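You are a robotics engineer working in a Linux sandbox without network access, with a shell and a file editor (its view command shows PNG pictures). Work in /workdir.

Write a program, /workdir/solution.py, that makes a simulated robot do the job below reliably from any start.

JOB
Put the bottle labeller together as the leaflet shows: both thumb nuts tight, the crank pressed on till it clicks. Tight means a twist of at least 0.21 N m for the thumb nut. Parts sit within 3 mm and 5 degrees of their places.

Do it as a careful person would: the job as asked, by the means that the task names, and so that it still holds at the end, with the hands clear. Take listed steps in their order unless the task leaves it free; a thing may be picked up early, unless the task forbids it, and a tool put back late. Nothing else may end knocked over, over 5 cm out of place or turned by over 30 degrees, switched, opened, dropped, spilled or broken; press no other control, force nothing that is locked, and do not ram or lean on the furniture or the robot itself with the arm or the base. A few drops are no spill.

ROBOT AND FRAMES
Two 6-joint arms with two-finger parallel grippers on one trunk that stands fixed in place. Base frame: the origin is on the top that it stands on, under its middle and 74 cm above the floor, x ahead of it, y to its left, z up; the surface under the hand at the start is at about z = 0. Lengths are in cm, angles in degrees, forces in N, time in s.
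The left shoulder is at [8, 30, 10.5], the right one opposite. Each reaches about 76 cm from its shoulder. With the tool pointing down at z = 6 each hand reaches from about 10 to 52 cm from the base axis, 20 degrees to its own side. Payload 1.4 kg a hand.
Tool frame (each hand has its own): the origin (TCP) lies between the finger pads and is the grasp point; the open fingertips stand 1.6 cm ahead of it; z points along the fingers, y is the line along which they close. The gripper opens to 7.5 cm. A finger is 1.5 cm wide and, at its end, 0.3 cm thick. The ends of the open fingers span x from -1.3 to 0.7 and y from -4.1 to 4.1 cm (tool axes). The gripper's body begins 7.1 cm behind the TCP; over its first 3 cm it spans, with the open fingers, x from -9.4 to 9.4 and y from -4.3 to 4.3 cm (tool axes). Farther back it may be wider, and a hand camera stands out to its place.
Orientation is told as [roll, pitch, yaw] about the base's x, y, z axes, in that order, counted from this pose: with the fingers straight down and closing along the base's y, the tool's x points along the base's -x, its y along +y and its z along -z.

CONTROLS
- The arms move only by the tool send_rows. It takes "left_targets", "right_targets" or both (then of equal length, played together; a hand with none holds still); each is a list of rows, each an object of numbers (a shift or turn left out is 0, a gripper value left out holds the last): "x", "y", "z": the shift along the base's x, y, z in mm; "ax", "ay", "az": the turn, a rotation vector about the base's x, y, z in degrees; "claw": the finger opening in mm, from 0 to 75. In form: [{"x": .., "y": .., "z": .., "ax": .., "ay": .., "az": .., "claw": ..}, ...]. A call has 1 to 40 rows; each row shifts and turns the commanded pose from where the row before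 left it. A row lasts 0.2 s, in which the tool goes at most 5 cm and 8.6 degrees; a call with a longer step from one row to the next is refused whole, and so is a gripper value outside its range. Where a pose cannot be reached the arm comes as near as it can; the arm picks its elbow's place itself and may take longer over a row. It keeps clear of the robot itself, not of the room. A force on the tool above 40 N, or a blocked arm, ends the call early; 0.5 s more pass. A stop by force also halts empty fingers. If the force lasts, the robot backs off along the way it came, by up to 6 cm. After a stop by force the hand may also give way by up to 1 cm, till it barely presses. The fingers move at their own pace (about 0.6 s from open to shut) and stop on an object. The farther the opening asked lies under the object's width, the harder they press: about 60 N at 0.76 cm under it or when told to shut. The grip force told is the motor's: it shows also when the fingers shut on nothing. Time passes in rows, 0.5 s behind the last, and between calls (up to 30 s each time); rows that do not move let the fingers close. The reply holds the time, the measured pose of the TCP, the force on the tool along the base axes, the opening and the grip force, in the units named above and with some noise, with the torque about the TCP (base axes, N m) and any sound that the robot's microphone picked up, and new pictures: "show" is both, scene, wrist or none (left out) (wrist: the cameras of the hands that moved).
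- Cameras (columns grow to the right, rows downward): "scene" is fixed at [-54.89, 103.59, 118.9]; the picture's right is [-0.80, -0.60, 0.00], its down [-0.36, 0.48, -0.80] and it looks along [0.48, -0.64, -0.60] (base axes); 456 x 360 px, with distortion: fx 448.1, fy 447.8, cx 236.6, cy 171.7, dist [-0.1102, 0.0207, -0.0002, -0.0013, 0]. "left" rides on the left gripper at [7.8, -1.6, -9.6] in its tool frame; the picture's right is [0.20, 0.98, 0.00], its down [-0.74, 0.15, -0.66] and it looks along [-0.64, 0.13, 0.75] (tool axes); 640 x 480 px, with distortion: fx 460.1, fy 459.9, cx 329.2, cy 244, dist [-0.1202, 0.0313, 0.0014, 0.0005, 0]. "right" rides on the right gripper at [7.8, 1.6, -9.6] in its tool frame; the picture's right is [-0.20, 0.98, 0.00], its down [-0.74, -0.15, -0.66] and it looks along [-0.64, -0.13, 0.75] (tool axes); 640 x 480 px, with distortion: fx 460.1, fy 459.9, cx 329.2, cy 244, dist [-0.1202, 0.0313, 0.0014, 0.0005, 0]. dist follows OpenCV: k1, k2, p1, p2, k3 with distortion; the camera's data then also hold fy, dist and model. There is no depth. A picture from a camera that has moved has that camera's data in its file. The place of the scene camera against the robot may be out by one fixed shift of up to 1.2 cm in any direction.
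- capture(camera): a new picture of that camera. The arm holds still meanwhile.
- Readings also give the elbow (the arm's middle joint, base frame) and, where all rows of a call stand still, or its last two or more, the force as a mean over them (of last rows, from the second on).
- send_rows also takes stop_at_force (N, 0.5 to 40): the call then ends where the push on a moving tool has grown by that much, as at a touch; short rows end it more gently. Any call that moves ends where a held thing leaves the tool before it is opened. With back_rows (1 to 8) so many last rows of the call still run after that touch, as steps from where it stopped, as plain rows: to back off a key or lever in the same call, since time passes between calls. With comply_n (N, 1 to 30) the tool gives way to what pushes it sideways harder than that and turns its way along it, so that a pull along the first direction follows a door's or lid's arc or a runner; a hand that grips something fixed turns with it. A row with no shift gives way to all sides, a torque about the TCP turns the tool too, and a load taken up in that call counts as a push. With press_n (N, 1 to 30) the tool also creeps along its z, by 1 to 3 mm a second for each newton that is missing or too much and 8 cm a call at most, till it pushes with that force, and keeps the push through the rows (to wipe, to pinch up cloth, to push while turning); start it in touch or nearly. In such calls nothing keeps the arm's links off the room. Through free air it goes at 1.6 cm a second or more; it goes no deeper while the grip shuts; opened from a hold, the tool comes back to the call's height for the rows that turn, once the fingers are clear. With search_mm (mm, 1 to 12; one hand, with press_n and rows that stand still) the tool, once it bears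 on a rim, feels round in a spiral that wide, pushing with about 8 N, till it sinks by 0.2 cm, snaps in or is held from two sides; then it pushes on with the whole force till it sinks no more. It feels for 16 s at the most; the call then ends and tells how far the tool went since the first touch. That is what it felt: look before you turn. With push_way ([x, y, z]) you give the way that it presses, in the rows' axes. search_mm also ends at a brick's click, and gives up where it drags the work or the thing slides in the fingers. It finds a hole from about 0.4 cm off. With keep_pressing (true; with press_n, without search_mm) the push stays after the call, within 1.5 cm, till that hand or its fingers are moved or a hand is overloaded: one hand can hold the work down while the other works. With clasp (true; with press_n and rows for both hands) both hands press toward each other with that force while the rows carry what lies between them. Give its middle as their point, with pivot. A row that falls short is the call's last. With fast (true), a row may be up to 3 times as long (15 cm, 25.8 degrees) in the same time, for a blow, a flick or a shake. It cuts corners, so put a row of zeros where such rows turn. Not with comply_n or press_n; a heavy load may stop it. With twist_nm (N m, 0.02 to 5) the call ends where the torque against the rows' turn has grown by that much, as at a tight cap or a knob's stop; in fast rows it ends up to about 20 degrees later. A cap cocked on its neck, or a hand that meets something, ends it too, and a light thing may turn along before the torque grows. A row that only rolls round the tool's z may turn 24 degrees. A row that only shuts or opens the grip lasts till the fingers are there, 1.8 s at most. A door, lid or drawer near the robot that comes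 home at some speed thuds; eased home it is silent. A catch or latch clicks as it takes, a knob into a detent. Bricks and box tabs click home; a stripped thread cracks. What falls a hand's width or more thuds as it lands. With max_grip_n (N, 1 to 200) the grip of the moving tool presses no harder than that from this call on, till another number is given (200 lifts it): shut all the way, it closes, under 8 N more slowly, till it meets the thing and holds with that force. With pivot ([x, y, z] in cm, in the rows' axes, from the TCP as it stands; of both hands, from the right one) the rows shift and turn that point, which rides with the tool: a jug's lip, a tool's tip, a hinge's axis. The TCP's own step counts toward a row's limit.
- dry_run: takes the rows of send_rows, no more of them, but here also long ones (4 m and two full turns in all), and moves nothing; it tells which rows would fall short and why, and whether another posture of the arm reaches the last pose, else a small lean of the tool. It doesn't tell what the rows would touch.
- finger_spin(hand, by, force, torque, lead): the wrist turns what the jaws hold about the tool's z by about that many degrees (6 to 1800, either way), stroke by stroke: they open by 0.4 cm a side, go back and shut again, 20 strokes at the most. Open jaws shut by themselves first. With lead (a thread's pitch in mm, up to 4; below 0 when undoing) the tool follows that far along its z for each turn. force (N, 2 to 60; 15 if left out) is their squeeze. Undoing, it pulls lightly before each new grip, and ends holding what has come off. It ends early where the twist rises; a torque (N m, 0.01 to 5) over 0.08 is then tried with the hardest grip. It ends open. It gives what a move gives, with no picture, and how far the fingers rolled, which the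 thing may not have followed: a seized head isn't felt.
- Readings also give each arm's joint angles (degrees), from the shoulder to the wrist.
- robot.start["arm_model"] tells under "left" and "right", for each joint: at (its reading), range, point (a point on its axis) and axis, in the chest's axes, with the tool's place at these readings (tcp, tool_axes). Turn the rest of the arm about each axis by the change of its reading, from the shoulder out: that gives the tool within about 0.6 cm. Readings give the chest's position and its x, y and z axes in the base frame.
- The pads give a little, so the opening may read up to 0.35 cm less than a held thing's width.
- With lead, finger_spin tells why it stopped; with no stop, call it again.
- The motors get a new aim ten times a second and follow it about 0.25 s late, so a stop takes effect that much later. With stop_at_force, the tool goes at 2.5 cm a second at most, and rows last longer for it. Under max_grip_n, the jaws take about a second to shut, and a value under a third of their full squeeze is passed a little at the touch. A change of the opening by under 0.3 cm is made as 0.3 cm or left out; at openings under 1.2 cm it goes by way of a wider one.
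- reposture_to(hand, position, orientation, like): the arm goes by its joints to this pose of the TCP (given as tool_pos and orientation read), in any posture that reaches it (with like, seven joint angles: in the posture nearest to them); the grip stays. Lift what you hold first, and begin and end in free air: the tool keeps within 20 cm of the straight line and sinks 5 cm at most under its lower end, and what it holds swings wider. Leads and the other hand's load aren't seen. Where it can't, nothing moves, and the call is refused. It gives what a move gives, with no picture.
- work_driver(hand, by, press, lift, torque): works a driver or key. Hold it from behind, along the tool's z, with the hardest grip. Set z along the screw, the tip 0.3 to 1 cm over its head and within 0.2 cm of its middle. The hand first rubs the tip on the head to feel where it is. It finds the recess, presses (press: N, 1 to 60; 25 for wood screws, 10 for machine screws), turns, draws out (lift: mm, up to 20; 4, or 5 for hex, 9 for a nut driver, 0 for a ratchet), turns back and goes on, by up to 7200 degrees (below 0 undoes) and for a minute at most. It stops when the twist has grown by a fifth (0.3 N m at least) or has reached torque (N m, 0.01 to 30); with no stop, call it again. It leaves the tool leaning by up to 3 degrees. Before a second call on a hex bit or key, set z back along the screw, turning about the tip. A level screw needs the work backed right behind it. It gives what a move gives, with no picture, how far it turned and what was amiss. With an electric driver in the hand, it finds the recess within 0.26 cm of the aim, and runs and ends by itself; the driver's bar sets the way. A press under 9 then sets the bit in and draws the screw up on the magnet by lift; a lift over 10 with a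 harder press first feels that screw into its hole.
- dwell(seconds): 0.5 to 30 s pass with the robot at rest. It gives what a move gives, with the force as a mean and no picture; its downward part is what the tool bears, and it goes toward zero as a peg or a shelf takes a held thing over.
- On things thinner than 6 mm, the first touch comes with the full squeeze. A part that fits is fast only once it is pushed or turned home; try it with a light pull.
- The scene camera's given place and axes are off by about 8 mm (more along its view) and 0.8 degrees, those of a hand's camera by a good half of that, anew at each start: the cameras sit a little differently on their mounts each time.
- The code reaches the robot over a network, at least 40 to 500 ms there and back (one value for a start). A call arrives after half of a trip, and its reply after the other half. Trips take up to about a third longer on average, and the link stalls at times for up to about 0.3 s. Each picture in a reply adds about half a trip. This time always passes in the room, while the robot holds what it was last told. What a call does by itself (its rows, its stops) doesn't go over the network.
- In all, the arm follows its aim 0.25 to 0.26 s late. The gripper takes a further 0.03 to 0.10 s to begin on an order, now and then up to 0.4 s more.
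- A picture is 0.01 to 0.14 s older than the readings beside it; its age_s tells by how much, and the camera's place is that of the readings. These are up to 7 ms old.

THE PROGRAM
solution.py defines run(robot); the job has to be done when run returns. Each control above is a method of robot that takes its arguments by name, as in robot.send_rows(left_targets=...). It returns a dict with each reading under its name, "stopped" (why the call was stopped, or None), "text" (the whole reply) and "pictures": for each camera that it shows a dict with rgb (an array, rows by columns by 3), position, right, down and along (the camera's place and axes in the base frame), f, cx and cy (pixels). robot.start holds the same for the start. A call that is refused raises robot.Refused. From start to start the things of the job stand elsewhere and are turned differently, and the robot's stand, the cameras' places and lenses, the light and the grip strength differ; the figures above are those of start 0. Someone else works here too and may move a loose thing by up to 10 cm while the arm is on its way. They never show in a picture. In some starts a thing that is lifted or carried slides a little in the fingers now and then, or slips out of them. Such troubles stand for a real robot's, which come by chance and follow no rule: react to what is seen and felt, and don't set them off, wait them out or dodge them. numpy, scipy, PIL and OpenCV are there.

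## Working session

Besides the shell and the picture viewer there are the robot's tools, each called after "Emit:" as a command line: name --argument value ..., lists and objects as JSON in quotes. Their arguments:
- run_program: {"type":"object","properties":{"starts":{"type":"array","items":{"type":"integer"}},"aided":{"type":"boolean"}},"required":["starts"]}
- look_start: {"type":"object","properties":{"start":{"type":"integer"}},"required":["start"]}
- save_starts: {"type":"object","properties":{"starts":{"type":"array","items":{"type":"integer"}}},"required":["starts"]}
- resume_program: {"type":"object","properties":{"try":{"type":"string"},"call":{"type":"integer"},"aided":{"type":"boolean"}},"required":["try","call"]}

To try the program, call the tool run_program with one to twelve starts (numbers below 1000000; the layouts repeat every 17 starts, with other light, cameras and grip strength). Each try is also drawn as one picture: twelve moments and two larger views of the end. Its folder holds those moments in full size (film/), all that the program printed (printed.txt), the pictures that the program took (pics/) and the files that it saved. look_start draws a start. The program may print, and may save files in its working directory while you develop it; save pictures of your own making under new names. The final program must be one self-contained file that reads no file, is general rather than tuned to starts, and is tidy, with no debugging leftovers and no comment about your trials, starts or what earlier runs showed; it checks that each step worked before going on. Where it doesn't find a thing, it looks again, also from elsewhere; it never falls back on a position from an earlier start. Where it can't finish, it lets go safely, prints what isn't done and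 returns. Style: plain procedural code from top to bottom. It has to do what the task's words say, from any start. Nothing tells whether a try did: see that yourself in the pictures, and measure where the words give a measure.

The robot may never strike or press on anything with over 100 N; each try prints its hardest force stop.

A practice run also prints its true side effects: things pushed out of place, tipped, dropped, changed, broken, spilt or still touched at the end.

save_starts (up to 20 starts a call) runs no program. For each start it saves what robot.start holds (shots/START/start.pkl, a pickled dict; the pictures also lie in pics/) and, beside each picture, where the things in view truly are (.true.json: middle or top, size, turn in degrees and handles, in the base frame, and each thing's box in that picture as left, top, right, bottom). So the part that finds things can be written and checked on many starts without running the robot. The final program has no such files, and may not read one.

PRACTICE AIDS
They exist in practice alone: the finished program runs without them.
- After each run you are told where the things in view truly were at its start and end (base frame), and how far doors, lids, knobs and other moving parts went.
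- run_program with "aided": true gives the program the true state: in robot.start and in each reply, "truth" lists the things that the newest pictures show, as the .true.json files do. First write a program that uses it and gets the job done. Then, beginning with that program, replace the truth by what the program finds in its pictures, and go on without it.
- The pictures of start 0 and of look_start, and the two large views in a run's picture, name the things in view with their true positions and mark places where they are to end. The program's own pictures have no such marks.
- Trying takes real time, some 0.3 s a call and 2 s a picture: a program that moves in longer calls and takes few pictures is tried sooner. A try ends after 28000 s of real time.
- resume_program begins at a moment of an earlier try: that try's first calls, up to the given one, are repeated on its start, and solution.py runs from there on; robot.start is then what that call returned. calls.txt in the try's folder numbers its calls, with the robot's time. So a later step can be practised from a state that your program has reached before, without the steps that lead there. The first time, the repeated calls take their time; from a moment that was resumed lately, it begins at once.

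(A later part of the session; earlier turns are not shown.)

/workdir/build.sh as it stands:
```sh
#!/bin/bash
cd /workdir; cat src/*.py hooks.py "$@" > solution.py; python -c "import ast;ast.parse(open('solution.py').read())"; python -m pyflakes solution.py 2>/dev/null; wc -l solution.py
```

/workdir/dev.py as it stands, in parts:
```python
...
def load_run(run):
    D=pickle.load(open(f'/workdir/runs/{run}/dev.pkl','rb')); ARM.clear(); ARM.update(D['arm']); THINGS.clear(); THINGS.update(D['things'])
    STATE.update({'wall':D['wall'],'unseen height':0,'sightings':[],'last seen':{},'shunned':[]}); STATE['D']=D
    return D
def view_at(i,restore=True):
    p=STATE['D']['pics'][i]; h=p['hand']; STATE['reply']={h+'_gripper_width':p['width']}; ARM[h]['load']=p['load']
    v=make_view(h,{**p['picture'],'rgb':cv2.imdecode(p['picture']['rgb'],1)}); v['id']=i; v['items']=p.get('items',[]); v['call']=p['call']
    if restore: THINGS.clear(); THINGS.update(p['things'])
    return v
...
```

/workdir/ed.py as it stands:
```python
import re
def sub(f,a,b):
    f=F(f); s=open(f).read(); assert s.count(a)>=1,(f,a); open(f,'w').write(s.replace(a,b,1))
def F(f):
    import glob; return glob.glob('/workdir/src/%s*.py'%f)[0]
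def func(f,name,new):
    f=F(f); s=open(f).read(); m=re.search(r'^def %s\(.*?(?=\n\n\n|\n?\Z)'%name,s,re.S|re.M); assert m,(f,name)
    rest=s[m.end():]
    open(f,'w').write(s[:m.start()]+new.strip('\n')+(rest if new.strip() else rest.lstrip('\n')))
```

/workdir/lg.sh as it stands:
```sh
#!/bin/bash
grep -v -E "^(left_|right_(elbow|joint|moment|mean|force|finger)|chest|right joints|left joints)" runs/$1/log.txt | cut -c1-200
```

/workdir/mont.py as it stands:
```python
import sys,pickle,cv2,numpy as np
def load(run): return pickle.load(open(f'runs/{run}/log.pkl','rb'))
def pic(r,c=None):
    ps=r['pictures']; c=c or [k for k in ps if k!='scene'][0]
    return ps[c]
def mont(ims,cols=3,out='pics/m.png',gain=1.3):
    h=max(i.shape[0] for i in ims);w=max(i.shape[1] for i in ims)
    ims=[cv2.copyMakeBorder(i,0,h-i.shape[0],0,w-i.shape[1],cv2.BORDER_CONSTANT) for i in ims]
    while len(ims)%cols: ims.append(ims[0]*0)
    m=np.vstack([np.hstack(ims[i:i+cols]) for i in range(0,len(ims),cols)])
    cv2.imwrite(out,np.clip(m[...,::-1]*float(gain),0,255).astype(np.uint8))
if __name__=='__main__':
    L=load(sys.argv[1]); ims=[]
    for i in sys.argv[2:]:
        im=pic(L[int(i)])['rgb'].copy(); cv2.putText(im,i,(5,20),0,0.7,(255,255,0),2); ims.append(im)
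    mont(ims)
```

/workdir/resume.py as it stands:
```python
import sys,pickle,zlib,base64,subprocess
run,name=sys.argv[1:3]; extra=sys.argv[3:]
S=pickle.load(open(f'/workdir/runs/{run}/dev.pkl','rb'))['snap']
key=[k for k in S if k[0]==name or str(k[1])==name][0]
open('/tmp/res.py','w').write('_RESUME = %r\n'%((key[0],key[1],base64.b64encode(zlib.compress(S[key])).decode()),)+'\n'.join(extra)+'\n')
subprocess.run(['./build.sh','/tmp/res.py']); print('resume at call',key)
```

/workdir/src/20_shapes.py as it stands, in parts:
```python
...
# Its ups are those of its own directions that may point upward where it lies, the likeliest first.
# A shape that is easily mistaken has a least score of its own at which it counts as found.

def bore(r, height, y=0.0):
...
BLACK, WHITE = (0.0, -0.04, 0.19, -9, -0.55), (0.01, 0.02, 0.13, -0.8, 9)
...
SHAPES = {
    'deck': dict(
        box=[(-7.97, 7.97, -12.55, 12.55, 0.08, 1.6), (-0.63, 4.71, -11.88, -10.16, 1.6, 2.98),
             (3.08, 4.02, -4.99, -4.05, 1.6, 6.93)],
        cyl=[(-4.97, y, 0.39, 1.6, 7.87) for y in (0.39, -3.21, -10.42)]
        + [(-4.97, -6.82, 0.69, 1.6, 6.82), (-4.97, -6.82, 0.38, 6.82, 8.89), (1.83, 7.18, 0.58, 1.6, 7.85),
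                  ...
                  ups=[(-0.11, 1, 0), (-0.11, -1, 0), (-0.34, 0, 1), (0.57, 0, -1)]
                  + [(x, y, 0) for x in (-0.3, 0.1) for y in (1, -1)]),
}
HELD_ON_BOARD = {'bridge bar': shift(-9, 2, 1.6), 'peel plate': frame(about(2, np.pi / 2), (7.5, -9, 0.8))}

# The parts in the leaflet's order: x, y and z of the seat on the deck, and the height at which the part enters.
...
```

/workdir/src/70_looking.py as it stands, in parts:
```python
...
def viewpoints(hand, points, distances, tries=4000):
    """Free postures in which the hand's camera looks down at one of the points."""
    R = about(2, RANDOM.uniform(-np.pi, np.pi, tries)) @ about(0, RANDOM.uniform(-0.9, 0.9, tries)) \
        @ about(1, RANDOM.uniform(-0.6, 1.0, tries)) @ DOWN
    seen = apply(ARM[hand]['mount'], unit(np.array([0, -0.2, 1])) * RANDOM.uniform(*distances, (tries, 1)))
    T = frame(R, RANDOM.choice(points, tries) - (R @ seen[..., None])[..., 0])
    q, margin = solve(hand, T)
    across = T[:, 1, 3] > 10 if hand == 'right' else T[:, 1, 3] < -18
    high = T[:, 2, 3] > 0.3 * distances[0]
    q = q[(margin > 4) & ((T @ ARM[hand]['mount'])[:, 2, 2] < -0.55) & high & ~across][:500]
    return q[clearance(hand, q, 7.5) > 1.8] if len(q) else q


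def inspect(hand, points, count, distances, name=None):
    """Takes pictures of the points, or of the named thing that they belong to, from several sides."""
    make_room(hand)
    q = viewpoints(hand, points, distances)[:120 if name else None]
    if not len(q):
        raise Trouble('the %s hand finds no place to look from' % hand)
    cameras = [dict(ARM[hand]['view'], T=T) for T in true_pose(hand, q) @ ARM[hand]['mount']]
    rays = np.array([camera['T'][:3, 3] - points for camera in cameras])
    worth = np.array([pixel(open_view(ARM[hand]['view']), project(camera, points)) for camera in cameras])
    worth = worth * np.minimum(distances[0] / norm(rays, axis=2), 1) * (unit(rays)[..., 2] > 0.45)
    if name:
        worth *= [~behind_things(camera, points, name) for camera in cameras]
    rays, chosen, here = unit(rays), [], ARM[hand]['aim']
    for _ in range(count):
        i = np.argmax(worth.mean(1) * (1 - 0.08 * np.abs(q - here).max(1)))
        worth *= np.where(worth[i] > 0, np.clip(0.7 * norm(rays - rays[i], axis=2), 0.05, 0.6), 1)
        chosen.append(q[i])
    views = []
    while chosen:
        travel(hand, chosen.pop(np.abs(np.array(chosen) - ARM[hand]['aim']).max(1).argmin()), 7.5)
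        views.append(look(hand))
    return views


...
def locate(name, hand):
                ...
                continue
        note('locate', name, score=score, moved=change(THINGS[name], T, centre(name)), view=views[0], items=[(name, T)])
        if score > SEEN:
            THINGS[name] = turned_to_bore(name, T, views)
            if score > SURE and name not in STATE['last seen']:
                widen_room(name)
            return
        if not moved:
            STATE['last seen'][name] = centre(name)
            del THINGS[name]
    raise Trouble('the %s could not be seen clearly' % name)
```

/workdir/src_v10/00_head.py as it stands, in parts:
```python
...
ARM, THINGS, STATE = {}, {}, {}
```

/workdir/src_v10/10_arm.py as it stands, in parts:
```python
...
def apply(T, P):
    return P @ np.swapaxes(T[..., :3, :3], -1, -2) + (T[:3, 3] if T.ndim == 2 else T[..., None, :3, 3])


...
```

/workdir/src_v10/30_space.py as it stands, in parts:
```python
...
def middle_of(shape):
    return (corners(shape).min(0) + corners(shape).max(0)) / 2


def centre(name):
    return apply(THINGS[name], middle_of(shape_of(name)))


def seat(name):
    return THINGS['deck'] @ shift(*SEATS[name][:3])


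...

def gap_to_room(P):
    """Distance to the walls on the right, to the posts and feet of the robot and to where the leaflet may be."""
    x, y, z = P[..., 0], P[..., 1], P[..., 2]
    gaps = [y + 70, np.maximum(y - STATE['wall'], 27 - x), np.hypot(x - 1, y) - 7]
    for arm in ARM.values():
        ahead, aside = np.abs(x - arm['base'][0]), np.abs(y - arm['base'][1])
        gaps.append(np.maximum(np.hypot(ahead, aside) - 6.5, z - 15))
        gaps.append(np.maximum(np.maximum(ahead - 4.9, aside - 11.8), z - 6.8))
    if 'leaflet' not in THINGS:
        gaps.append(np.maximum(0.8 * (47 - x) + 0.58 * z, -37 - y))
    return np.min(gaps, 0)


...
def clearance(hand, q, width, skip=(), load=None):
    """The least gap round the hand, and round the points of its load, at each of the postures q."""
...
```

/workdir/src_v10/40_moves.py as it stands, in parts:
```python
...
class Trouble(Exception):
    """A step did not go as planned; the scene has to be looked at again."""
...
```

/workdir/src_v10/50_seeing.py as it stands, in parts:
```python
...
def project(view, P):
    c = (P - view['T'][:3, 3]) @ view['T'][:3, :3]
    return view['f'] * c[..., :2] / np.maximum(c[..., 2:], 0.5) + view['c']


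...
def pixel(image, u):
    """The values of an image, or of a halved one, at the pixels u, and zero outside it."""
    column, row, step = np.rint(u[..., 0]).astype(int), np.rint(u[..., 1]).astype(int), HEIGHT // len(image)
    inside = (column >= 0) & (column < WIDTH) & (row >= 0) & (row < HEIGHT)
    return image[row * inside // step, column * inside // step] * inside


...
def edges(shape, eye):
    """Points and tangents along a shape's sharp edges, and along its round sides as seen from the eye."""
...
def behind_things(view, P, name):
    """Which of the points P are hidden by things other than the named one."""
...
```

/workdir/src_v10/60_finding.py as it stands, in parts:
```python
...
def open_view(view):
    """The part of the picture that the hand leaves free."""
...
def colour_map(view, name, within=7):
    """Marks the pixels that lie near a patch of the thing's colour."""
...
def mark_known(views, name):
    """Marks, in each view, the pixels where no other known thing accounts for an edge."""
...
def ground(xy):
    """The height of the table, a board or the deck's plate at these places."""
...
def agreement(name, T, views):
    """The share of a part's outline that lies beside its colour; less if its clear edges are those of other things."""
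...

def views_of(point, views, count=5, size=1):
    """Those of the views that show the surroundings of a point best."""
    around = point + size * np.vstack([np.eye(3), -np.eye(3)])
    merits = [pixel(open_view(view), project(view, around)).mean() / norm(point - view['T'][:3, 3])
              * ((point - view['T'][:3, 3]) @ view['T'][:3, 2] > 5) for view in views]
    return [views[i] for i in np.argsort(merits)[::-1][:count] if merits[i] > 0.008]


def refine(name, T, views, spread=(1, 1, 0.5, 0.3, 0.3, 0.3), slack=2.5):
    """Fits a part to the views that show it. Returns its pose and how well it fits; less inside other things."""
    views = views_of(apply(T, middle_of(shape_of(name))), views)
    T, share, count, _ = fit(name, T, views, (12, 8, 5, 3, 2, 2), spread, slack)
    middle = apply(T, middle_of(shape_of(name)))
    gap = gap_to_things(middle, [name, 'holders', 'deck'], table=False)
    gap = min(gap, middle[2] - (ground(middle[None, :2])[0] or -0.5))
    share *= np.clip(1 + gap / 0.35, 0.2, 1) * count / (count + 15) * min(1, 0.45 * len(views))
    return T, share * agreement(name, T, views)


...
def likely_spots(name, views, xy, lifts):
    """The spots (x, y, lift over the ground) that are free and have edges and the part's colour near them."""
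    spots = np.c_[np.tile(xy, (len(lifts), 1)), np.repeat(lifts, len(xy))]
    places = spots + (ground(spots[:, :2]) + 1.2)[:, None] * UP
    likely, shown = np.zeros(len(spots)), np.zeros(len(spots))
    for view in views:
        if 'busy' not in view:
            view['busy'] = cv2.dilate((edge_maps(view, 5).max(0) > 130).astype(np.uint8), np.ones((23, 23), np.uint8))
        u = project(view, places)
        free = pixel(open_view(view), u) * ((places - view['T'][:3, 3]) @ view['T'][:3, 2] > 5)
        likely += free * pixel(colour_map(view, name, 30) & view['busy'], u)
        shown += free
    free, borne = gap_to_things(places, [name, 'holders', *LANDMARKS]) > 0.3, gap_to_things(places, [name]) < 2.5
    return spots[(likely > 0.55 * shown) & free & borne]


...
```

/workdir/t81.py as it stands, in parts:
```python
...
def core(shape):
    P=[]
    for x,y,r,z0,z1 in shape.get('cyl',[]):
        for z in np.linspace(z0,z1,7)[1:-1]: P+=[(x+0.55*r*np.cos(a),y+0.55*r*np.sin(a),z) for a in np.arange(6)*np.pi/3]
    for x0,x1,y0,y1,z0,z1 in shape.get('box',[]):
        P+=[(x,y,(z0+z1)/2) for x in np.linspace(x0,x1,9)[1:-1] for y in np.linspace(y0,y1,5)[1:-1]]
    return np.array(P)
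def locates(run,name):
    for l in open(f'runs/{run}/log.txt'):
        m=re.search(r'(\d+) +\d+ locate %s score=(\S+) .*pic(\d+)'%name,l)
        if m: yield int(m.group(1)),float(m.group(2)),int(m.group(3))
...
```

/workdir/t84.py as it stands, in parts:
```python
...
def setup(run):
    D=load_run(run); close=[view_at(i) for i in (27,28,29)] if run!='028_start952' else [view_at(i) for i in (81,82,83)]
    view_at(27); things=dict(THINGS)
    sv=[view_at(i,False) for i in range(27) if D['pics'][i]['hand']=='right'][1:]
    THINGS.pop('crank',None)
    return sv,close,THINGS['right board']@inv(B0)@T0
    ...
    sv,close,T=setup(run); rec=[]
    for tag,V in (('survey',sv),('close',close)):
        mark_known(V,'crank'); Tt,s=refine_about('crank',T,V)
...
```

View /workdir/pics/m1.png

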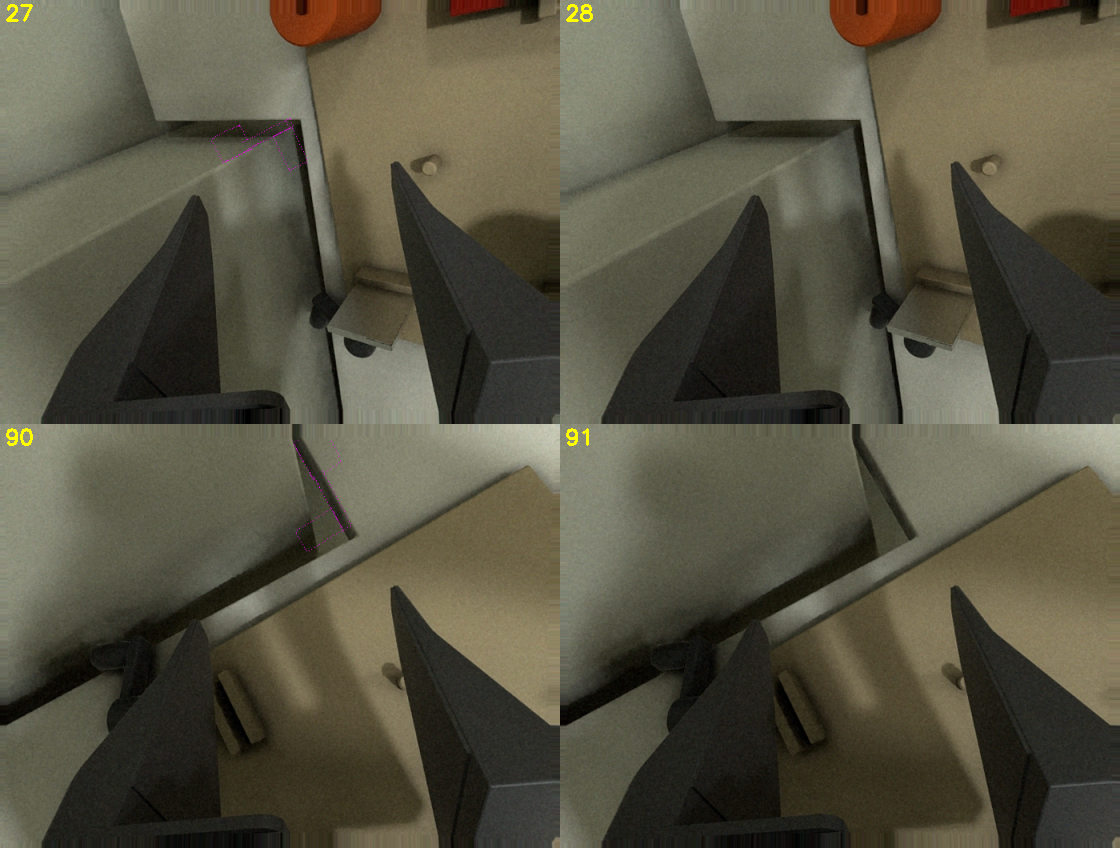

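View /workdir/pics/m.png

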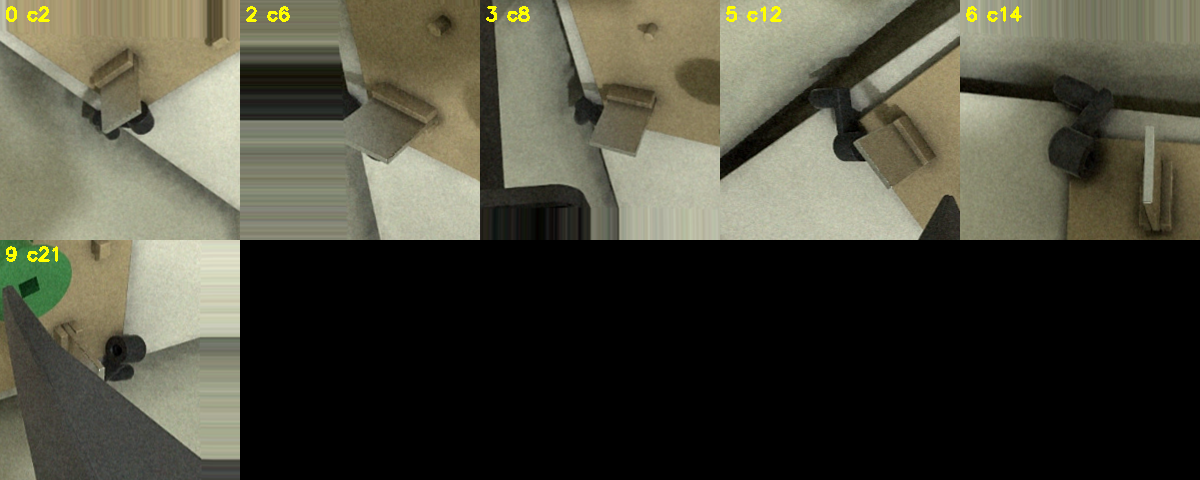

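```bash
cd /workdir; cat > t88.py <<'E'
from t81 import *
import os
C=core(SHAPES['crank'])
opts={'old':BLACK,'t15':(-0.02,-0.06,0.15,-9,-0.55),'t15d':(-0.02,-0.06,0.15,-9,-0.7),'t19d':(0,-0.04,0.19,-9,-0.7),'t19dd':(0,-0.04,0.19,-9,-0.85)}
def inner(T,V,col):
    SHAPES['crank']['colour']=col; got=[]
    for v in views_of(apply(T,middle_of(SHAPES['crank'])),V):
        P=apply(T,C); u=project(v,P); ok=pixel(open_view(v),u)>0; ok[ok]=~behind_things(v,P[ok],'crank')
        got+=list(pixel(colour_map(v,'crank',1),u[ok]))
    return np.mean(got) if got else 0
rows=[]
for run in sorted(os.path.basename(r) for r in glob.glob('runs/02[45689]_*')):
    if not os.path.exists(f'runs/{run}/dev.pkl'): continue
    load_run(run)
    for call,score,i in list(locates(run,'crank'))[:8]:
        if score<0.38: continue
        V=[view_at(i+j,j==0) for j in range(3)]; T=V[0]['items'][0][1]
        rows.append((run[4:],call,score,apply(T,middle_of(SHAPES['crank'])),[inner(T,V,c) for c in opts.values()]))
print(len(rows),list(opts))
for r in rows:
    if r[2]<0.53 or min(r[4][:4])<0.88: print(r[0],r[1],r[2],r[3].round(0),np.array(r[4]))
good=np.array([r[4] for r in rows if r[2]>=0.53]); print('min',good.min(0),'p5',np.percentile(good,5,axis=0))
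E
time python t88.py
```

```text
138 ['old', 't15', 't15d', 't19d', 't19dd']
start714 1199 0.43 [ 48. -60.   1.] [0.99 0.99 0.99 0.99 0.99]
start714 1223 0.43 [ 48. -60.   1.] [0.99 0.98 0.98 0.99 0.98]
start714 1235 0.42 [ 49. -60.   1.] [0.97 0.92 0.92 0.97 0.97]
start715 945 0.5 [ 38. -44.   2.] [0.94 0.91 0.91 0.93 0.91]
start715 976 0.52 [18. -8.  1.] [0.98 0.98 0.98 0.98 0.97]
start719 1042 0.57 [ 39. -25.   9.] [0.97 0.96 0.85 0.85 0.81]
start720 1037 0.47 [ 40. -20.  10.] [1.   1.   0.99 0.99 0.97]
start720 1070 0.6 [ 40. -20.   9.] [0.87 0.86 0.81 0.82 0.81]
start722 1055 0.48 [ 40. -20.  10.] [0.98 0.98 0.98 0.98 0.86]
start725 972 0.48 [ 44. -50.   1.] [0.99 0.98 0.98 0.99 0.97]
start730 1028 0.62 [ 39. -20.   9.] [0.92 0.92 0.88 0.88 0.87]
start816 65 0.42 [ 47. -60.   2.] [0.89 0.74 0.67 0.83 0.76]
start816 964 0.38 [ 47. -60.   1.] [0.82 0.7  0.7  0.81 0.77]
start816 986 0.47 [ 46. -58.   2.] [0.97 0.96 0.92 0.93 0.73]
start819 1068 0.46 [ 40. -20.  10.] [1.   1.   0.99 0.99 0.98]
start823 1045 0.56 [ 40. -20.   9.] [0.95 0.94 0.83 0.84 0.83]
start825 1074 0.57 [ 40. -20.   9.] [0.98 0.97 0.84 0.85 0.81]
start826 1028 0.51 [ 40. -20.  10.] [0.96 0.96 0.9  0.9  0.87]
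start829 1046 0.54 [ 35. -55.   2.] [0.98 0.9  0.87 0.95 0.89]
start830 985 0.58 [ 40. -20.   9.] [0.95 0.95 0.81 0.82 0.79]
start901 65 0.46 [ 45. -59.   1.] [0.73 0.53 0.51 0.72 0.66]
start901 390 0.48 [ 45. -59.   2.] [0.78 0.5  0.48 0.76 0.71]
start901 401 0.45 [ 45. -59.   2.] [0.78 0.62 0.58 0.74 0.7 ]
start901 419 0.42 [ 46. -59.   2.] [0.84 0.64 0.6  0.79 0.59]
start901 436 0.39 [ 46. -60.   2.] [0.74 0.68 0.64 0.7  0.64]
start901 457 0.51 [ 48. -60.   3.] [0.91 0.82 0.81 0.91 0.83]
start901 481 0.42 [ 47. -60.   2.] [0.83 0.7  0.7  0.83 0.74]
start918 64 0.41 [ 44. -57.   2.] [0.86 0.84 0.78 0.8  0.69]
start935 133 0.45 [ 46. -58.   2.] [0.99 0.98 0.95 0.97 0.96]
start935 492 0.44 [ 46. -58.   3.] [0.95 0.89 0.86 0.93 0.9 ]
start952 486 0.5 [ 40. -20.   9.] [1.   1.   1.   1.   0.99]
start969 577 0.58 [ 40. -20.   9.] [0.91 0.91 0.86 0.86 0.84]
start986 515 0.46 [ 40. -20.  10.] [0.91 0.91 0.84 0.84 0.83]
start1020 484 0.58 [ 40. -20.   9.] [0.91 0.9  0.86 0.87 0.85]
start901 64 0.47 [ 32. -64.  -0.] [0.88 0.65 0.28 0.47 0.22]
start901 435 0.52 [ 31. -65.  -0.] [0.42 0.07 0.06 0.38 0.3 ]
start935 544 0.54 [ 40. -19.   9.] [0.98 0.98 0.84 0.85 0.82]
start952 444 0.52 [18. -8.  1.] [1.   1.   0.95 0.95 0.91]
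start952 520 0.57 [ 40. -20.   9.] [0.93 0.93 0.88 0.89 0.85]
min [0.87 0.86 0.81 0.82 0.78] p5 [0.93 0.91 0.85 0.86 0.81]
real	0m55.239s
user	0m46.741s
sys	0m3.397s
```

```bash
cd /workdir; cat > t89.py <<'E'
from t81 import *
import os
T15=(-0.02,-0.06,0.15,-9,-0.55)
def inner(name,T,V):
    got=[]; C=core(SHAPES[name])
    for v in V:
        P=apply(T,C); u=project(v,P); ok=pixel(open_view(v),u)>0; ok[ok]=~behind_things(v,P[ok],name)
        got+=list(pixel(colour_map(v,name,1),u[ok]))
    return np.mean(got) if got else 0
for name in ('crank','reel cover'):
  rows=[]
  for run in sorted(os.path.basename(r) for r in glob.glob('runs/02[45689]_*')):
    if not os.path.exists(f'runs/{run}/dev.pkl'): continue
    load_run(run)
    for call,score,i in list(locates(run,name))[:8]:
        if score<0.38: continue
        V=[view_at(i+j,j==0) for j in range(3)]; T=V[0]['items'][0][1]; mark_known(V,name); V=views_of(apply(T,middle_of(SHAPES[name])),V)
        SHAPES[name]['colour']=BLACK; a0=agreement(name,T,V); SHAPES[name]['colour']=T15; a1=agreement(name,T,V)
        rows.append((run[4:],call,score,apply(T,middle_of(SHAPES[name])),a1/a0,inner(name,T,V)))
  print(name,len(rows))
  for r in rows:
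    if r[4]<0.97 or r[5]<0.86: print(r[0],r[1],r[2],r[3].round(0),'%.2f %.2f'%r[4:])
E
time python t89.py
```

```text
crank 138
start714 1235 0.42 [ 49. -60.   1.] 0.94 0.92
start715 945 0.5 [ 38. -44.   2.] 0.93 0.91
start716 971 0.54 [ 33. -53.   2.] 0.92 0.92
start719 918 0.54 [ 42. -52.   2.] 0.93 0.97
start720 994 0.59 [ 36. -52.   2.] 0.95 0.98
start722 1012 0.58 [ 44. -41.   2.] 0.93 0.96
start725 996 0.57 [ 44. -50.   2.] 0.97 0.99
start726 893 0.62 [ 41. -42.   2.] 0.96 1.00
start727 1152 0.56 [ 36. -59.   2.] 0.96 0.92
start730 917 0.64 [ 38. -42.   2.] 0.96 0.94
start816 65 0.42 [ 47. -60.   2.] 0.99 0.74
start816 964 0.38 [ 47. -60.   1.] 0.96 0.70
start819 848 0.66 [ 32. -40.   2.] 0.91 0.92
start823 969 0.58 [ 36. -44.   2.] 0.93 0.98
start823 1010 0.56 [ 40. -20.   9.] 0.96 1.00
start829 1046 0.54 [ 35. -55.   2.] 0.88 0.90
start830 916 0.6 [ 33. -45.   2.] 0.82 0.95
start901 65 0.46 [ 45. -59.   1.] 0.97 0.53
start901 390 0.48 [ 45. -59.   2.] 0.98 0.50
start901 401 0.45 [ 45. -59.   2.] 0.92 0.62
start901 419 0.42 [ 46. -59.   2.] 0.97 0.64
start901 436 0.39 [ 46. -60.   2.] 1.00 0.68
start901 457 0.51 [ 48. -60.   3.] 1.00 0.82
start901 481 0.42 [ 47. -60.   2.] 0.99 0.70
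start918 64 0.41 [ 44. -57.   2.] 0.99 0.84
start952 486 0.5 [ 40. -20.   9.] 0.96 1.00
start901 64 0.47 [ 32. -64.  -0.] 0.92 0.65
start901 435 0.52 [ 31. -65.  -0.] 0.66 0.07
reel cover 41
real	1m5.960s
user	0m53.230s
sys	0m4.136s
```

```bash
cd /workdir; python - <<'E'
from ed import *
sub('20',"""                  + [(x, y, 0) for x in (-0.3, 0.1) for y in (1, -1)]),
""","""                  + [(x, y, 0) for x in (-0.3, 0.1) for y in (1, -1)]),
    'crank core': dict(cyl=[(0, 0, 0.66, 0.3, 1.6), (4, 0, 0.42, 2.2, 4.0)], box=[(1.2, 3.6, -0.3, 0.3, 1.5, 1.5)],
                       step=0.3, colour=(-0.02, -0.06, 0.15, -9, -0.55)),
""")
sub('20',"# A shape that is easily mistaken has a least score of its own at which it counts as found.\n",
"# A shape that is easily mistaken has a least score of its own at which it counts as found, or a core.\n")
sub('60','''def views_of(point''','''def solidity(name, T, views):
    """One, or less if a part's core does not show its colour; this tells a dark part from a shadow."""
    core, coloured = name + ' core', []
    for view in views if core in SHAPES else ():
        P = apply(T, edges(SHAPES[core], apply(inv(T), view['T'][:3, 3]))[:, :3])
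        u = project(view, P[~behind_things(view, P, name)])
        coloured += list(pixel(colour_map(view, core, 1), u[pixel(open_view(view), u) > 0]))
    return min(1, np.mean(coloured) / 0.85) ** 2 if coloured else 1


def views_of(point''')
sub('60',"""    gap = min(gap, middle[2] - (ground(middle[None, :2])[0] or -0.5))
""","""    gap = min(gap, middle[2] - (ground(middle[None, :2])[0] or -0.5), gap_to_robot(middle))
""")
sub('60',"    return T, share * agreement(name, T, views)\n","    return T, share * agreement(name, T, views) * solidity(name, T, views)\n")
sub('60',"""    return spots[(likely > 0.55 * shown) & free & borne]""","""    return spots[(likely > 0.55 * shown) & free & borne & (gap_to_robot(places) > 0)]""")
func('30','gap_to_room','''
def gap_to_robot(P):
    """Distance to the posts and feet of the robot."""
    x, y, z = P[..., 0], P[..., 1], P[..., 2]
    gaps = [np.hypot(x - 1, y) - 7]
    for arm in ARM.values():
        ahead, aside = np.abs(x - arm['base'][0]), np.abs(y - arm['base'][1])
        gaps.append(np.maximum(np.hypot(ahead, aside) - 6.5, z - 15))
        gaps.append(np.maximum(np.maximum(ahead - 4.9, aside - 11.8), z - 6.8))
    return np.min(gaps, 0)


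def gap_to_room(P):
    """Distance to the walls on the right, to the robot and to where the leaflet may be."""
    x, y, z = P[..., 0], P[..., 1], P[..., 2]
    gaps = [y + 70, np.maximum(y - STATE['wall'], 27 - x), gap_to_robot(P)]
    if 'leaflet' not in THINGS:
        gaps.append(np.maximum(0.8 * (47 - x) + 0.58 * z, -37 - y))
    return np.min(gaps, 0)
''')
sub('70',"    return q[clearance(hand, q, 7.5) > 1.8] if len(q) else q\n",
"""    for width in (7.5, 2):
        q = q[clearance(hand, q, width) > 1.8] if len(q) else q
    return q
""")
sub('70','"""Free postures in which the hand\'s camera looks down at one of the points."""','"""Postures in which the hand\'s camera looks down at one of the points, and its fingers are free to move."""')
E
cat > t89.py <<'E'
from t81 import *
import os
name='crank'; rows=[]
for run in sorted(os.path.basename(r) for r in glob.glob('runs/02[45689]_*')):
    if not os.path.exists(f'runs/{run}/dev.pkl'): continue
    load_run(run)
    for call,score,i in list(locates(run,name))[:8]:
        if score<0.38: continue
        V=[view_at(i+j,j==0) for j in range(3)]; T=V[0]['items'][0][1]; V=views_of(apply(T,middle_of(SHAPES[name])),V)
        rows.append((run[4:],call,score,apply(T,middle_of(SHAPES[name])),solidity(name,T,V)))
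for r in rows:
    if r[4]<1: print(r[0],r[1],r[2],r[3].round(0),'%.2f'%r[4])
E
time python t89.py; python - <<'E'
from dev import *
load_run('029_start901'); print({h:a['base'] for h,a in ARM.items()})
E
```

```text
start720 1070 0.6 [ 40. -20.   9.] 0.98
start816 65 0.42 [ 47. -60.   2.] 0.88
start816 964 0.38 [ 47. -60.   1.] 0.71
start829 1046 0.54 [ 35. -55.   2.] 0.98
start901 65 0.46 [ 45. -59.   1.] 0.58
start901 390 0.48 [ 45. -59.   2.] 0.59
start901 401 0.45 [ 45. -59.   2.] 0.69
start901 419 0.42 [ 46. -59.   2.] 0.72
start901 436 0.39 [ 46. -60.   2.] 0.66
start901 457 0.51 [ 48. -60.   3.] 0.85
start901 481 0.42 [ 47. -60.   2.] 0.75
start918 64 0.41 [ 44. -57.   2.] 0.97
start901 64 0.47 [ 32. -64.  -0.] 0.49
start901 435 0.52 [ 31. -65.  -0.] 0.01
{'right': array([  6.  , -30.01,  10.51]), 'left': array([ 6.  , 29.99, 10.51])}
real	0m19.043s
user	0m21.080s
sys	0m1.341s
```

```bash
cd /workdir; python - <<'E'
from ed import *
sub('70','''    if not len(q):
        raise Trouble('the %s hand finds no place to look from' % hand)
''','''    if not len(q):
        forget(name)
        raise Trouble('the %s hand finds no place to look from' % hand)
''')
sub('70','''    for _ in range(count):
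        i = np.argmax(worth.mean(1)''','''    for _ in range(min(count, len(q))):
        i = np.argmax(worth.mean(1)''')
sub('70','''        chosen.append(q[i])
''','''        worth[i] = -1
        chosen.append(q[i])
''')
sub('70','''            STATE['last seen'][name] = centre(name)
            del THINGS[name]
''','''            forget(name)
''')
sub('85','''    STATE['last seen'][name] = centre(name)
    del THINGS[name]
''','''    forget(name)
''')
sub('30','''def seat(name):''','''def forget(name):
    if name in THINGS:
        STATE['last seen'][name] = centre(name)
        del THINGS[name]


def seat(name):''')
E
sed -i "s/^RUNS=.*/RUNS=sys.argv[1:] if __name__=='__main__' else []/; s/close=\[view_at(i) for i in (27,28,29)\] if run!='028_start952' else \[view_at(i) for i in (81,82,83)\]/close=[]/; s/(('survey',sv),('close',close))/(('survey',sv),)/" t84.py; (python t84.py 029_start901 029_start935 029_start952 > /tmp/a.txt &  python t84.py 029_start1003 029_start1020 029_start1037 > /tmp/b.txt; wait); cat /tmp/a.txt /tmp/b.txt; for r in 935 952 1003 1020; do ./lg.sh 029_start$r | grep -E " (found|locate|search|nearby|plan|closed) crank|trouble" | cut -c1-150; echo; done
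```

```text
up [-0.29 -0.96 -0.05] x [-0.35 -0.89 -0.29] z [ 0.93 -0.35 -0.05]
029_start901 survey true 0.65 (moved 0.5) search 0.48 off 7.4  39s
029_start935 survey true 0.62 (moved 0.3) search 0.62 off 0.1  33s
029_start952 survey true 0.58 (moved 0.6) search 0.58 off 0.1  34s
up [-0.29 -0.96 -0.05] x [-0.35 -0.89 -0.29] z [ 0.93 -0.35 -0.05]
029_start1003 survey true 0.65 (moved 0.4) search 0.65 off 0.0  11s
029_start1020 survey true 0.65 (moved 0.4) search 0.64 off 0.1  10s
029_start1037 survey true 0.61 (moved 0.4) search 0.61 off 0.0  32s
  57    129 found crank score=0.62 at=[46.36 -58.17 1.29]
 313    575 trouble  text=the peel plate slides down beside its place | None
 436    785 locate crank score=0.57 moved=[-1.3 0.8 5.1 -0.5 -0.1 -0.5] pic88
 436    785 plan crank hand=right final=False pinch=False costs=[2.05 1.84 1.09] tilts=[35.63 45.72] at=[46.23 -58.09 1.80]
 449    821 closed crank width=2.05 off=[-0.02 -0.00 -0.01] force=60.30
 469    861 locate crank score=0.56 moved=[-0.5 -1.4 0.8 -0.8 1.4 0.8] pic93
 469    861 plan crank hand=right final=True pinch=False costs=[1.16 1.00 2.50] tilts=[27.41 62.00] at=[19.15 -14.77 1.21]
 481    878 closed crank width=1.44 off=[-0.01 0.00 -0.03] force=59.80
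 509    917 locate crank score=0.59 moved=[2.7 0.5 -1.5 -0.4 6.3 1.5] pic99
 521    934 closed crank width=2.29 off=[0.02 -0.00 -0.17] force=60.00
 544    971 locate crank score=0.54 moved=[-1.0 -1.0 2.2 -0.1 -4.2 -0.5] pic106

  57    136 found crank score=0.58 at=[46.26 -58.22 1.33]
 379    723 locate crank score=0.55 moved=[0.5 0.6 2.4 -0.5 2.1 1.0] pic81
 379    723 plan crank hand=right final=False pinch=False costs=[1.76 2.36 0.88] tilts=[27.23 35.72] at=[46.31 -58.16 1.57]
 391    752 closed crank width=2.04 off=[-0.11 -0.00 0.05] force=60.00
 413    801 locate crank score=0.59 moved=[0.2 -0.6 -0.4 -0.2 -0.2 1.1] pic86
 413    801 plan crank hand=right final=False pinch=False costs=[0.53 0.69 0.00] tilts=[5.87 6.28] at=[17.97 -15.18 1.12]
 425    831 closed crank width=2.04 off=[-0.11 -0.00 -0.14] force=59.90
 444    864 locate crank score=0.52 moved=[-0.0 -1.8 -0.7 -1.0 -0.1 -0.2] pic91
 444    864 plan crank hand=right final=True pinch=False costs=[1.17 0.98 2.50] tilts=[28.17 62.00] at=[18.07 -8.11 1.21]
 456    882 closed crank width=1.44 off=[0.01 -0.00 -0.00] force=60.20
 486    929 locate crank score=0.53 moved=[0.2 0.0 -2.1 -1.1 5.3 1.8] pic97
 498    953 closed crank width=2.28 off=[-0.01 -0.00 -0.00] force=60.10
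 520    988 locate crank score=0.57 moved=[-2.3 0.4 2.8 -0.5 -4.0 0.3] pic104

  57    144 found crank score=0.65 at=[46.29 -58.17 1.30]
 382    773 locate crank score=0.60 moved=[-0.3 2.1 4.1 1.3 -0.2 0.4] pic84
 382    773 plan crank hand=right final=False pinch=False costs=[2.10 2.22 2.08] tilts=[24.23 35.72] at=[46.25 -57.96 1.71]
 394    804 closed crank width=2.05 off=[-0.11 -0.00 0.21] force=59.80
 413    849 locate crank score=0.65 moved=[-2.1 -0.4 0.3 -0.9 1.7 0.0] pic89
 413    849 plan crank hand=right final=True pinch=False costs=[1.85 0.97 2.50] tilts=[27.15 62.00] at=[18.96 -14.94 1.05]
 425    870 closed crank width=1.44 off=[0.05 -0.00 0.03] force=60.30
 456    919 locate crank score=0.61 moved=[0.4 0.2 -1.1 -1.2 4.6 0.7] pic95
 468    938 closed crank width=2.30 off=[0.00 0.00 0.09] force=59.70
 491    972 locate crank score=0.57 moved=[-1.2 0.3 1.1 -0.4 -3.9 -0.4] pic102

  57    130 found crank score=0.64 at=[46.35 -58.22 1.23]
 377    647 locate crank score=0.60 moved=[-0.5 1.3 4.2 0.0 -1.1 1.3] pic81
 377    647 plan crank hand=right final=False pinch=False costs=[1.91 1.12 0.88] tilts=[25.69 35.72] at=[46.30 -58.09 1.66]
 390    681 closed crank width=2.05 off=[0.33 0.00 -0.01] force=60.30
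 409    722 locate crank score=0.59 moved=[-1.6 -2.6 0.9 0.2 0.8 0.3] pic86
 409    722 plan crank hand=right final=True pinch=False costs=[0.85 0.97 2.50] tilts=[27.87 62.00] at=[18.80 -8.09 1.20]
 421    739 closed crank width=1.43 off=[-0.02 0.00 -0.02] force=59.70
 449    785 locate crank score=0.60 moved=[1.7 0.2 -1.3 -0.7 5.6 0.6] pic92
 461    804 closed crank width=2.29 off=[0.01 -0.00 -0.08] force=60.20
 484    840 locate crank score=0.58 moved=[-1.9 0.5 2.4 -0.3 -4.0 0.2] pic99
```

```bash
cd /workdir; python - <<'E'
import pickle
for r in ('028_start918','029_start1037','028_start901','029_start901'): print(r,[k for k in pickle.load(open(f'runs/{r}/dev.pkl','rb'))['snap'] if k[0]=='crank'])
E
cat hooks.py | sed -n 36,62p; python resume.py 029_start1037 455
```

```text
028_start918 [('crank', 477), ('crank', 503), ('crank', 747), ('crank', 993)]
029_start1037 [('crank', 455), ('crank', 527), ('crank', 532), ('crank', 536), ('crank', 540)]
028_start901 [('crank', 384), ('crank', 394), ('crank', 411), ('crank', 428), ('crank', 472)]
029_start901 [('crank', 423), ('crank', 427), ('crank', 442), ('crank', 454), ('crank', 460)]
_mount = mount
def _state():
    return pickle.dumps(dict(arm={h: {k: ({a: b for a, b in v.items() if a in ('hand', 'f', 'c', 'width', 'load', 'q', 'inside', 'T', 'tool')} if k == 'view' else v) for k, v in a.items()} for h, a in ARM.items()},
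        things=THINGS, state={k: v for k, v in STATE.items() if k not in ('robot', 'reply', 'sightings')}))
def mount(name):
    if not any(a['load'] for a in ARM.values()): _SNAP[name, _N[0]] = _state()
    note('mount', name, real=time.time() - _T0[0]); _dump(None)
    _mount(name)
_T0 = [0]
def _resumed(robot):
    import zlib, base64
    name, n, blob = _RESUME; S = pickle.loads(zlib.decompress(base64.b64decode(blob))); _N[0] = n
    ARM.update(S['arm']); THINGS.update(S['things']); STATE.update(S['state'], robot=robot, reply=robot.start, shunned=[])
    left = list(SEATS)[list(SEATS).index(name):]
    left = [n for n in left if n not in globals().get('_SKIP', ())][:globals().get('_COUNT', 99)]
    while left and managed(mount, globals().get('_TRIES', 5), left[0]): left.pop(0)
    for hand in ARM: managed(park, 2, hand)
    print('left', left)
_run = run
def run(robot):
    t0 = _T0[0] = time.time()
    try: (_resumed if _RESUME else _run)(_Robot(robot))
    except Exception: print(traceback.format_exc()[-1500:])
    finally: _dump(robot); print('real %.0f s, cpu %.0f s, %d MB, %d calls, %d pics' % (time.time() - t0, time.process_time(), __import__('resource').getrusage(0).ru_maxrss // 1024, _N[0], len(_PICS)))
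2196 solution.py
resume at call ('crank', 455)
```

Emit:
resume_program --try "029_start1037" --call 455 --aided true

```text
start 1037: the program ran to its end; ended at 1292 s after 241 calls; force stops 0; side effects: none; picture: runs/030_start1037/film.png
truly, at the start (base frame, cm): reel plate middle [48.3, 25.6, 1.8], turned -165.0 degrees; label reel middle [24.9, 24.9, 3.1], turned -79.0 degrees; reel cover middle [45.1, 11.8, 1.9], turned -1.0 degrees; guide roller middle [33.8, -33.8, 3.3], turned -133.0 degrees; guide roller middle [48.4, -41.1, 2.5], turned -111.0 degrees; press roller middle [23.8, -55.2, 3.3], turned -72.0 degrees; bridge bar middle [23.6, -43.7, 2.0], turned -87.0 degrees; peel plate middle [40.6, -53.9, 3.6], turned -87.0 degrees; winding spool middle [35.4, -42.9, 3.5], turned -169.0 degrees; thumb nut middle [20.8, 17.4, 0.8], turned 156.0 degrees; thumb nut middle [38.7, 28.3, 1.2], turned 111.0 degrees; crank middle [45.9, -57.9, 1.5], turned -98.0 degrees; parts board middle [32.7, -45.3, 1.1], turned -87.0 degrees; parts board middle [34.5, 14.9, 0.4], turned -92.0 degrees; labeller deck middle [34.5, -15.0, 4.8], turned -90.0 degrees; leaflet middle [60.9, -6.9, 13.3], turned -89.0 degrees
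truly, at the end (base frame, cm): reel plate middle [48.3, 25.6, 1.8], turned -165.0 degrees; label reel middle [24.9, 24.9, 3.1], turned -79.0 degrees; guide roller middle [29.5, -14.6, 4.1], turned -72.0 degrees; guide roller middle [29.6, -18.2, 4.1], turned -14.0 degrees; press roller middle [29.6, -25.4, 4.1], turned 78.0 degrees; bridge bar middle [29.5, -20.0, 7.2], turned 89.0 degrees; peel plate middle [36.5, -25.9, 4.5], turned 0.0 degrees; winding spool middle [38.1, -19.4, 4.3], turned -91.0 degrees; thumb nut middle [20.8, 17.4, 0.8], turned 156.0 degrees; thumb nut middle [38.7, 28.3, 1.2], turned 111.0 degrees; crank middle [39.8, -19.5, 9.3], turned -90.0 degrees; parts board middle [33.1, -45.4, 1.1], turned -87.0 degrees; labeller deck middle [34.5, -15.0, 4.8], turned -90.0 degrees; parts board middle [34.5, 14.9, 0.4], turned -92.0 degrees
left []
real 281 s, cpu 81 s, 178 MB, 696 calls, 52 pics
```

```bash
cd /workdir; ./lg.sh 030_start1037 | grep -E " (found|locate|search|nearby|plan|closed) crank|trouble|leant" | cut -c1-150; python resume.py 028_start918 993
```

```text
 462    788 nearby crank was=0.22 score=0.32 at=[47.52 -58.41 1.38]
 462    788 locate crank score=0.22 moved=[8.9 -7.5 2.1 18.7 11.8 -8.8] pic0
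 476    825 search crank score=0.62 at=[47.89 -59.15 2.38]
 482    856 locate crank score=0.59 moved=[0.3 0.4 1.0 -0.1 0.5 1.2] pic10
 482    856 plan crank hand=right final=False pinch=True costs=[8.64 8.64 1.85] tilts=[43.27 43.27] at=[46.71 -59.91 0.02]
 494    874 closed crank width=2.22 off=[-0.13 0.00 0.08] force=59.70
 512    912 nearby crank was=0.18 score=0.68 at=[16.30 -2.10 2.40]
 519    934 locate crank score=0.66 moved=[-0.0 1.8 0.7 0.6 -0.0 0.1] pic18
 519    934 plan crank hand=left final=False pinch=True costs=[7.83 7.83 1.31] tilts=[14.40 14.40] at=[15.62 0.60 1.34]
 532    962 closed crank width=1.38 off=[-0.21 0.00 -0.17] force=59.30
 553   1006 locate crank score=0.60 moved=[0.3 -1.6 1.3 -1.5 0.2 -2.9] pic23
 553   1006 plan crank hand=left final=False pinch=True costs=[7.79 7.79 1.27] tilts=[14.94 14.94] at=[16.08 -1.31 1.39]
 565   1034 closed crank width=1.29 off=[0.01 0.00 -0.02] force=59.80
 584   1081 locate crank score=0.62 moved=[-3.2 2.3 -3.0 -0.3 -0.4 -1.4] pic28
 584   1081 plan crank hand=left final=False pinch=True costs=[7.78 7.78 1.40] tilts=[9.10 9.10] at=[15.68 -0.86 1.31]
 596   1107 closed crank width=1.35 off=[-0.12 -0.00 -0.15] force=59.80
 614   1148 nearby crank was=0.21 score=0.64 at=[22.57 -7.06 1.33]
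 620   1168 locate crank score=0.61 moved=[0.5 -0.6 0.8 -1.2 1.3 -0.1] pic36
 620   1168 plan crank hand=right final=True pinch=False costs=[0.87 0.90 2.50] tilts=[26.94 62.00] at=[19.78 -7.12 1.23]
 632   1184 closed crank width=1.44 off=[0.05 -0.00 -0.00] force=60.20
 661   1225 locate crank score=0.59 moved=[4.6 -1.9 -0.5 0.4 6.5 1.5] pic42
 673   1242 closed crank width=2.28 off=[0.06 0.00 0.01] force=59.80
 695   1278 locate crank score=0.54 moved=[-2.4 1.5 3.1 -0.2 -3.9 -0.2] pic49
2196 solution.py
resume at call ('crank', 993)
```

Emit:
resume_program --try "028_start918" --call 993 --aided true

```text
start 918: the program ran to its end; ended at 2285 s after 156 calls; force stops 0; side effects: none; picture: runs/031_start918/film.png
truly, at the start (base frame, cm): reel plate middle [48.3, 25.6, 1.8], turned -165.0 degrees; label reel middle [24.9, 24.9, 3.1], turned -79.0 degrees; reel cover middle [45.1, 11.8, 1.9], turned -1.0 degrees; guide roller middle [33.8, -33.8, 3.3], turned -133.0 degrees; guide roller middle [48.4, -41.1, 2.5], turned -111.0 degrees; press roller middle [23.8, -55.2, 3.3], turned -72.0 degrees; bridge bar middle [23.6, -43.7, 2.0], turned -87.0 degrees; peel plate middle [40.6, -53.9, 3.6], turned -87.0 degrees; winding spool middle [35.4, -42.9, 3.5], turned -169.0 degrees; thumb nut middle [20.8, 17.4, 0.8], turned 156.0 degrees; thumb nut middle [38.7, 28.3, 1.2], turned 111.0 degrees; crank middle [45.9, -57.9, 1.5], turned -98.0 degrees; parts board middle [32.7, -45.3, 1.1], turned -87.0 degrees; parts board middle [34.5, 14.9, 0.4], turned -92.0 degrees; labeller deck middle [34.5, -15.0, 4.8], turned -90.0 degrees; leaflet middle [60.9, -6.9, 13.3], turned -89.0 degrees
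truly, at the end (base frame, cm): reel plate middle [48.3, 25.6, 1.8], turned -165.0 degrees; label reel middle [24.9, 24.9, 3.1], turned -79.0 degrees; reel cover middle [45.1, 11.8, 1.9], turned -1.0 degrees; guide roller middle [29.5, -14.5, 4.1], turned -62.0 degrees; guide roller middle [29.6, -18.2, 4.1], turned -20.0 degrees; press roller middle [29.5, -25.4, 4.1], turned 63.0 degrees; bridge bar middle [29.5, -19.9, 7.2], turned 89.0 degrees; peel plate middle [36.6, -26.0, 4.5], turned 0.0 degrees; winding spool middle [38.0, -19.5, 4.3], turned -90.0 degrees; thumb nut middle [20.8, 17.4, 0.8], turned 156.0 degrees; thumb nut middle [38.7, 28.3, 1.2], turned 111.0 degrees; crank middle [39.8, -19.5, 9.3], turned -90.0 degrees; parts board middle [32.7, -45.3, 1.1], turned -87.0 degrees; labeller deck middle [34.5, -15.0, 4.8], turned -90.0 degrees; parts board middle [34.5, 14.9, 0.4], turned -92.0 degrees
left []
real 134 s, cpu 31 s, 158 MB, 1149 calls, 29 pics
```

```bash
cd /workdir; cp -r src src_v11; ./build.sh
```

```text
2194 solution.py
```

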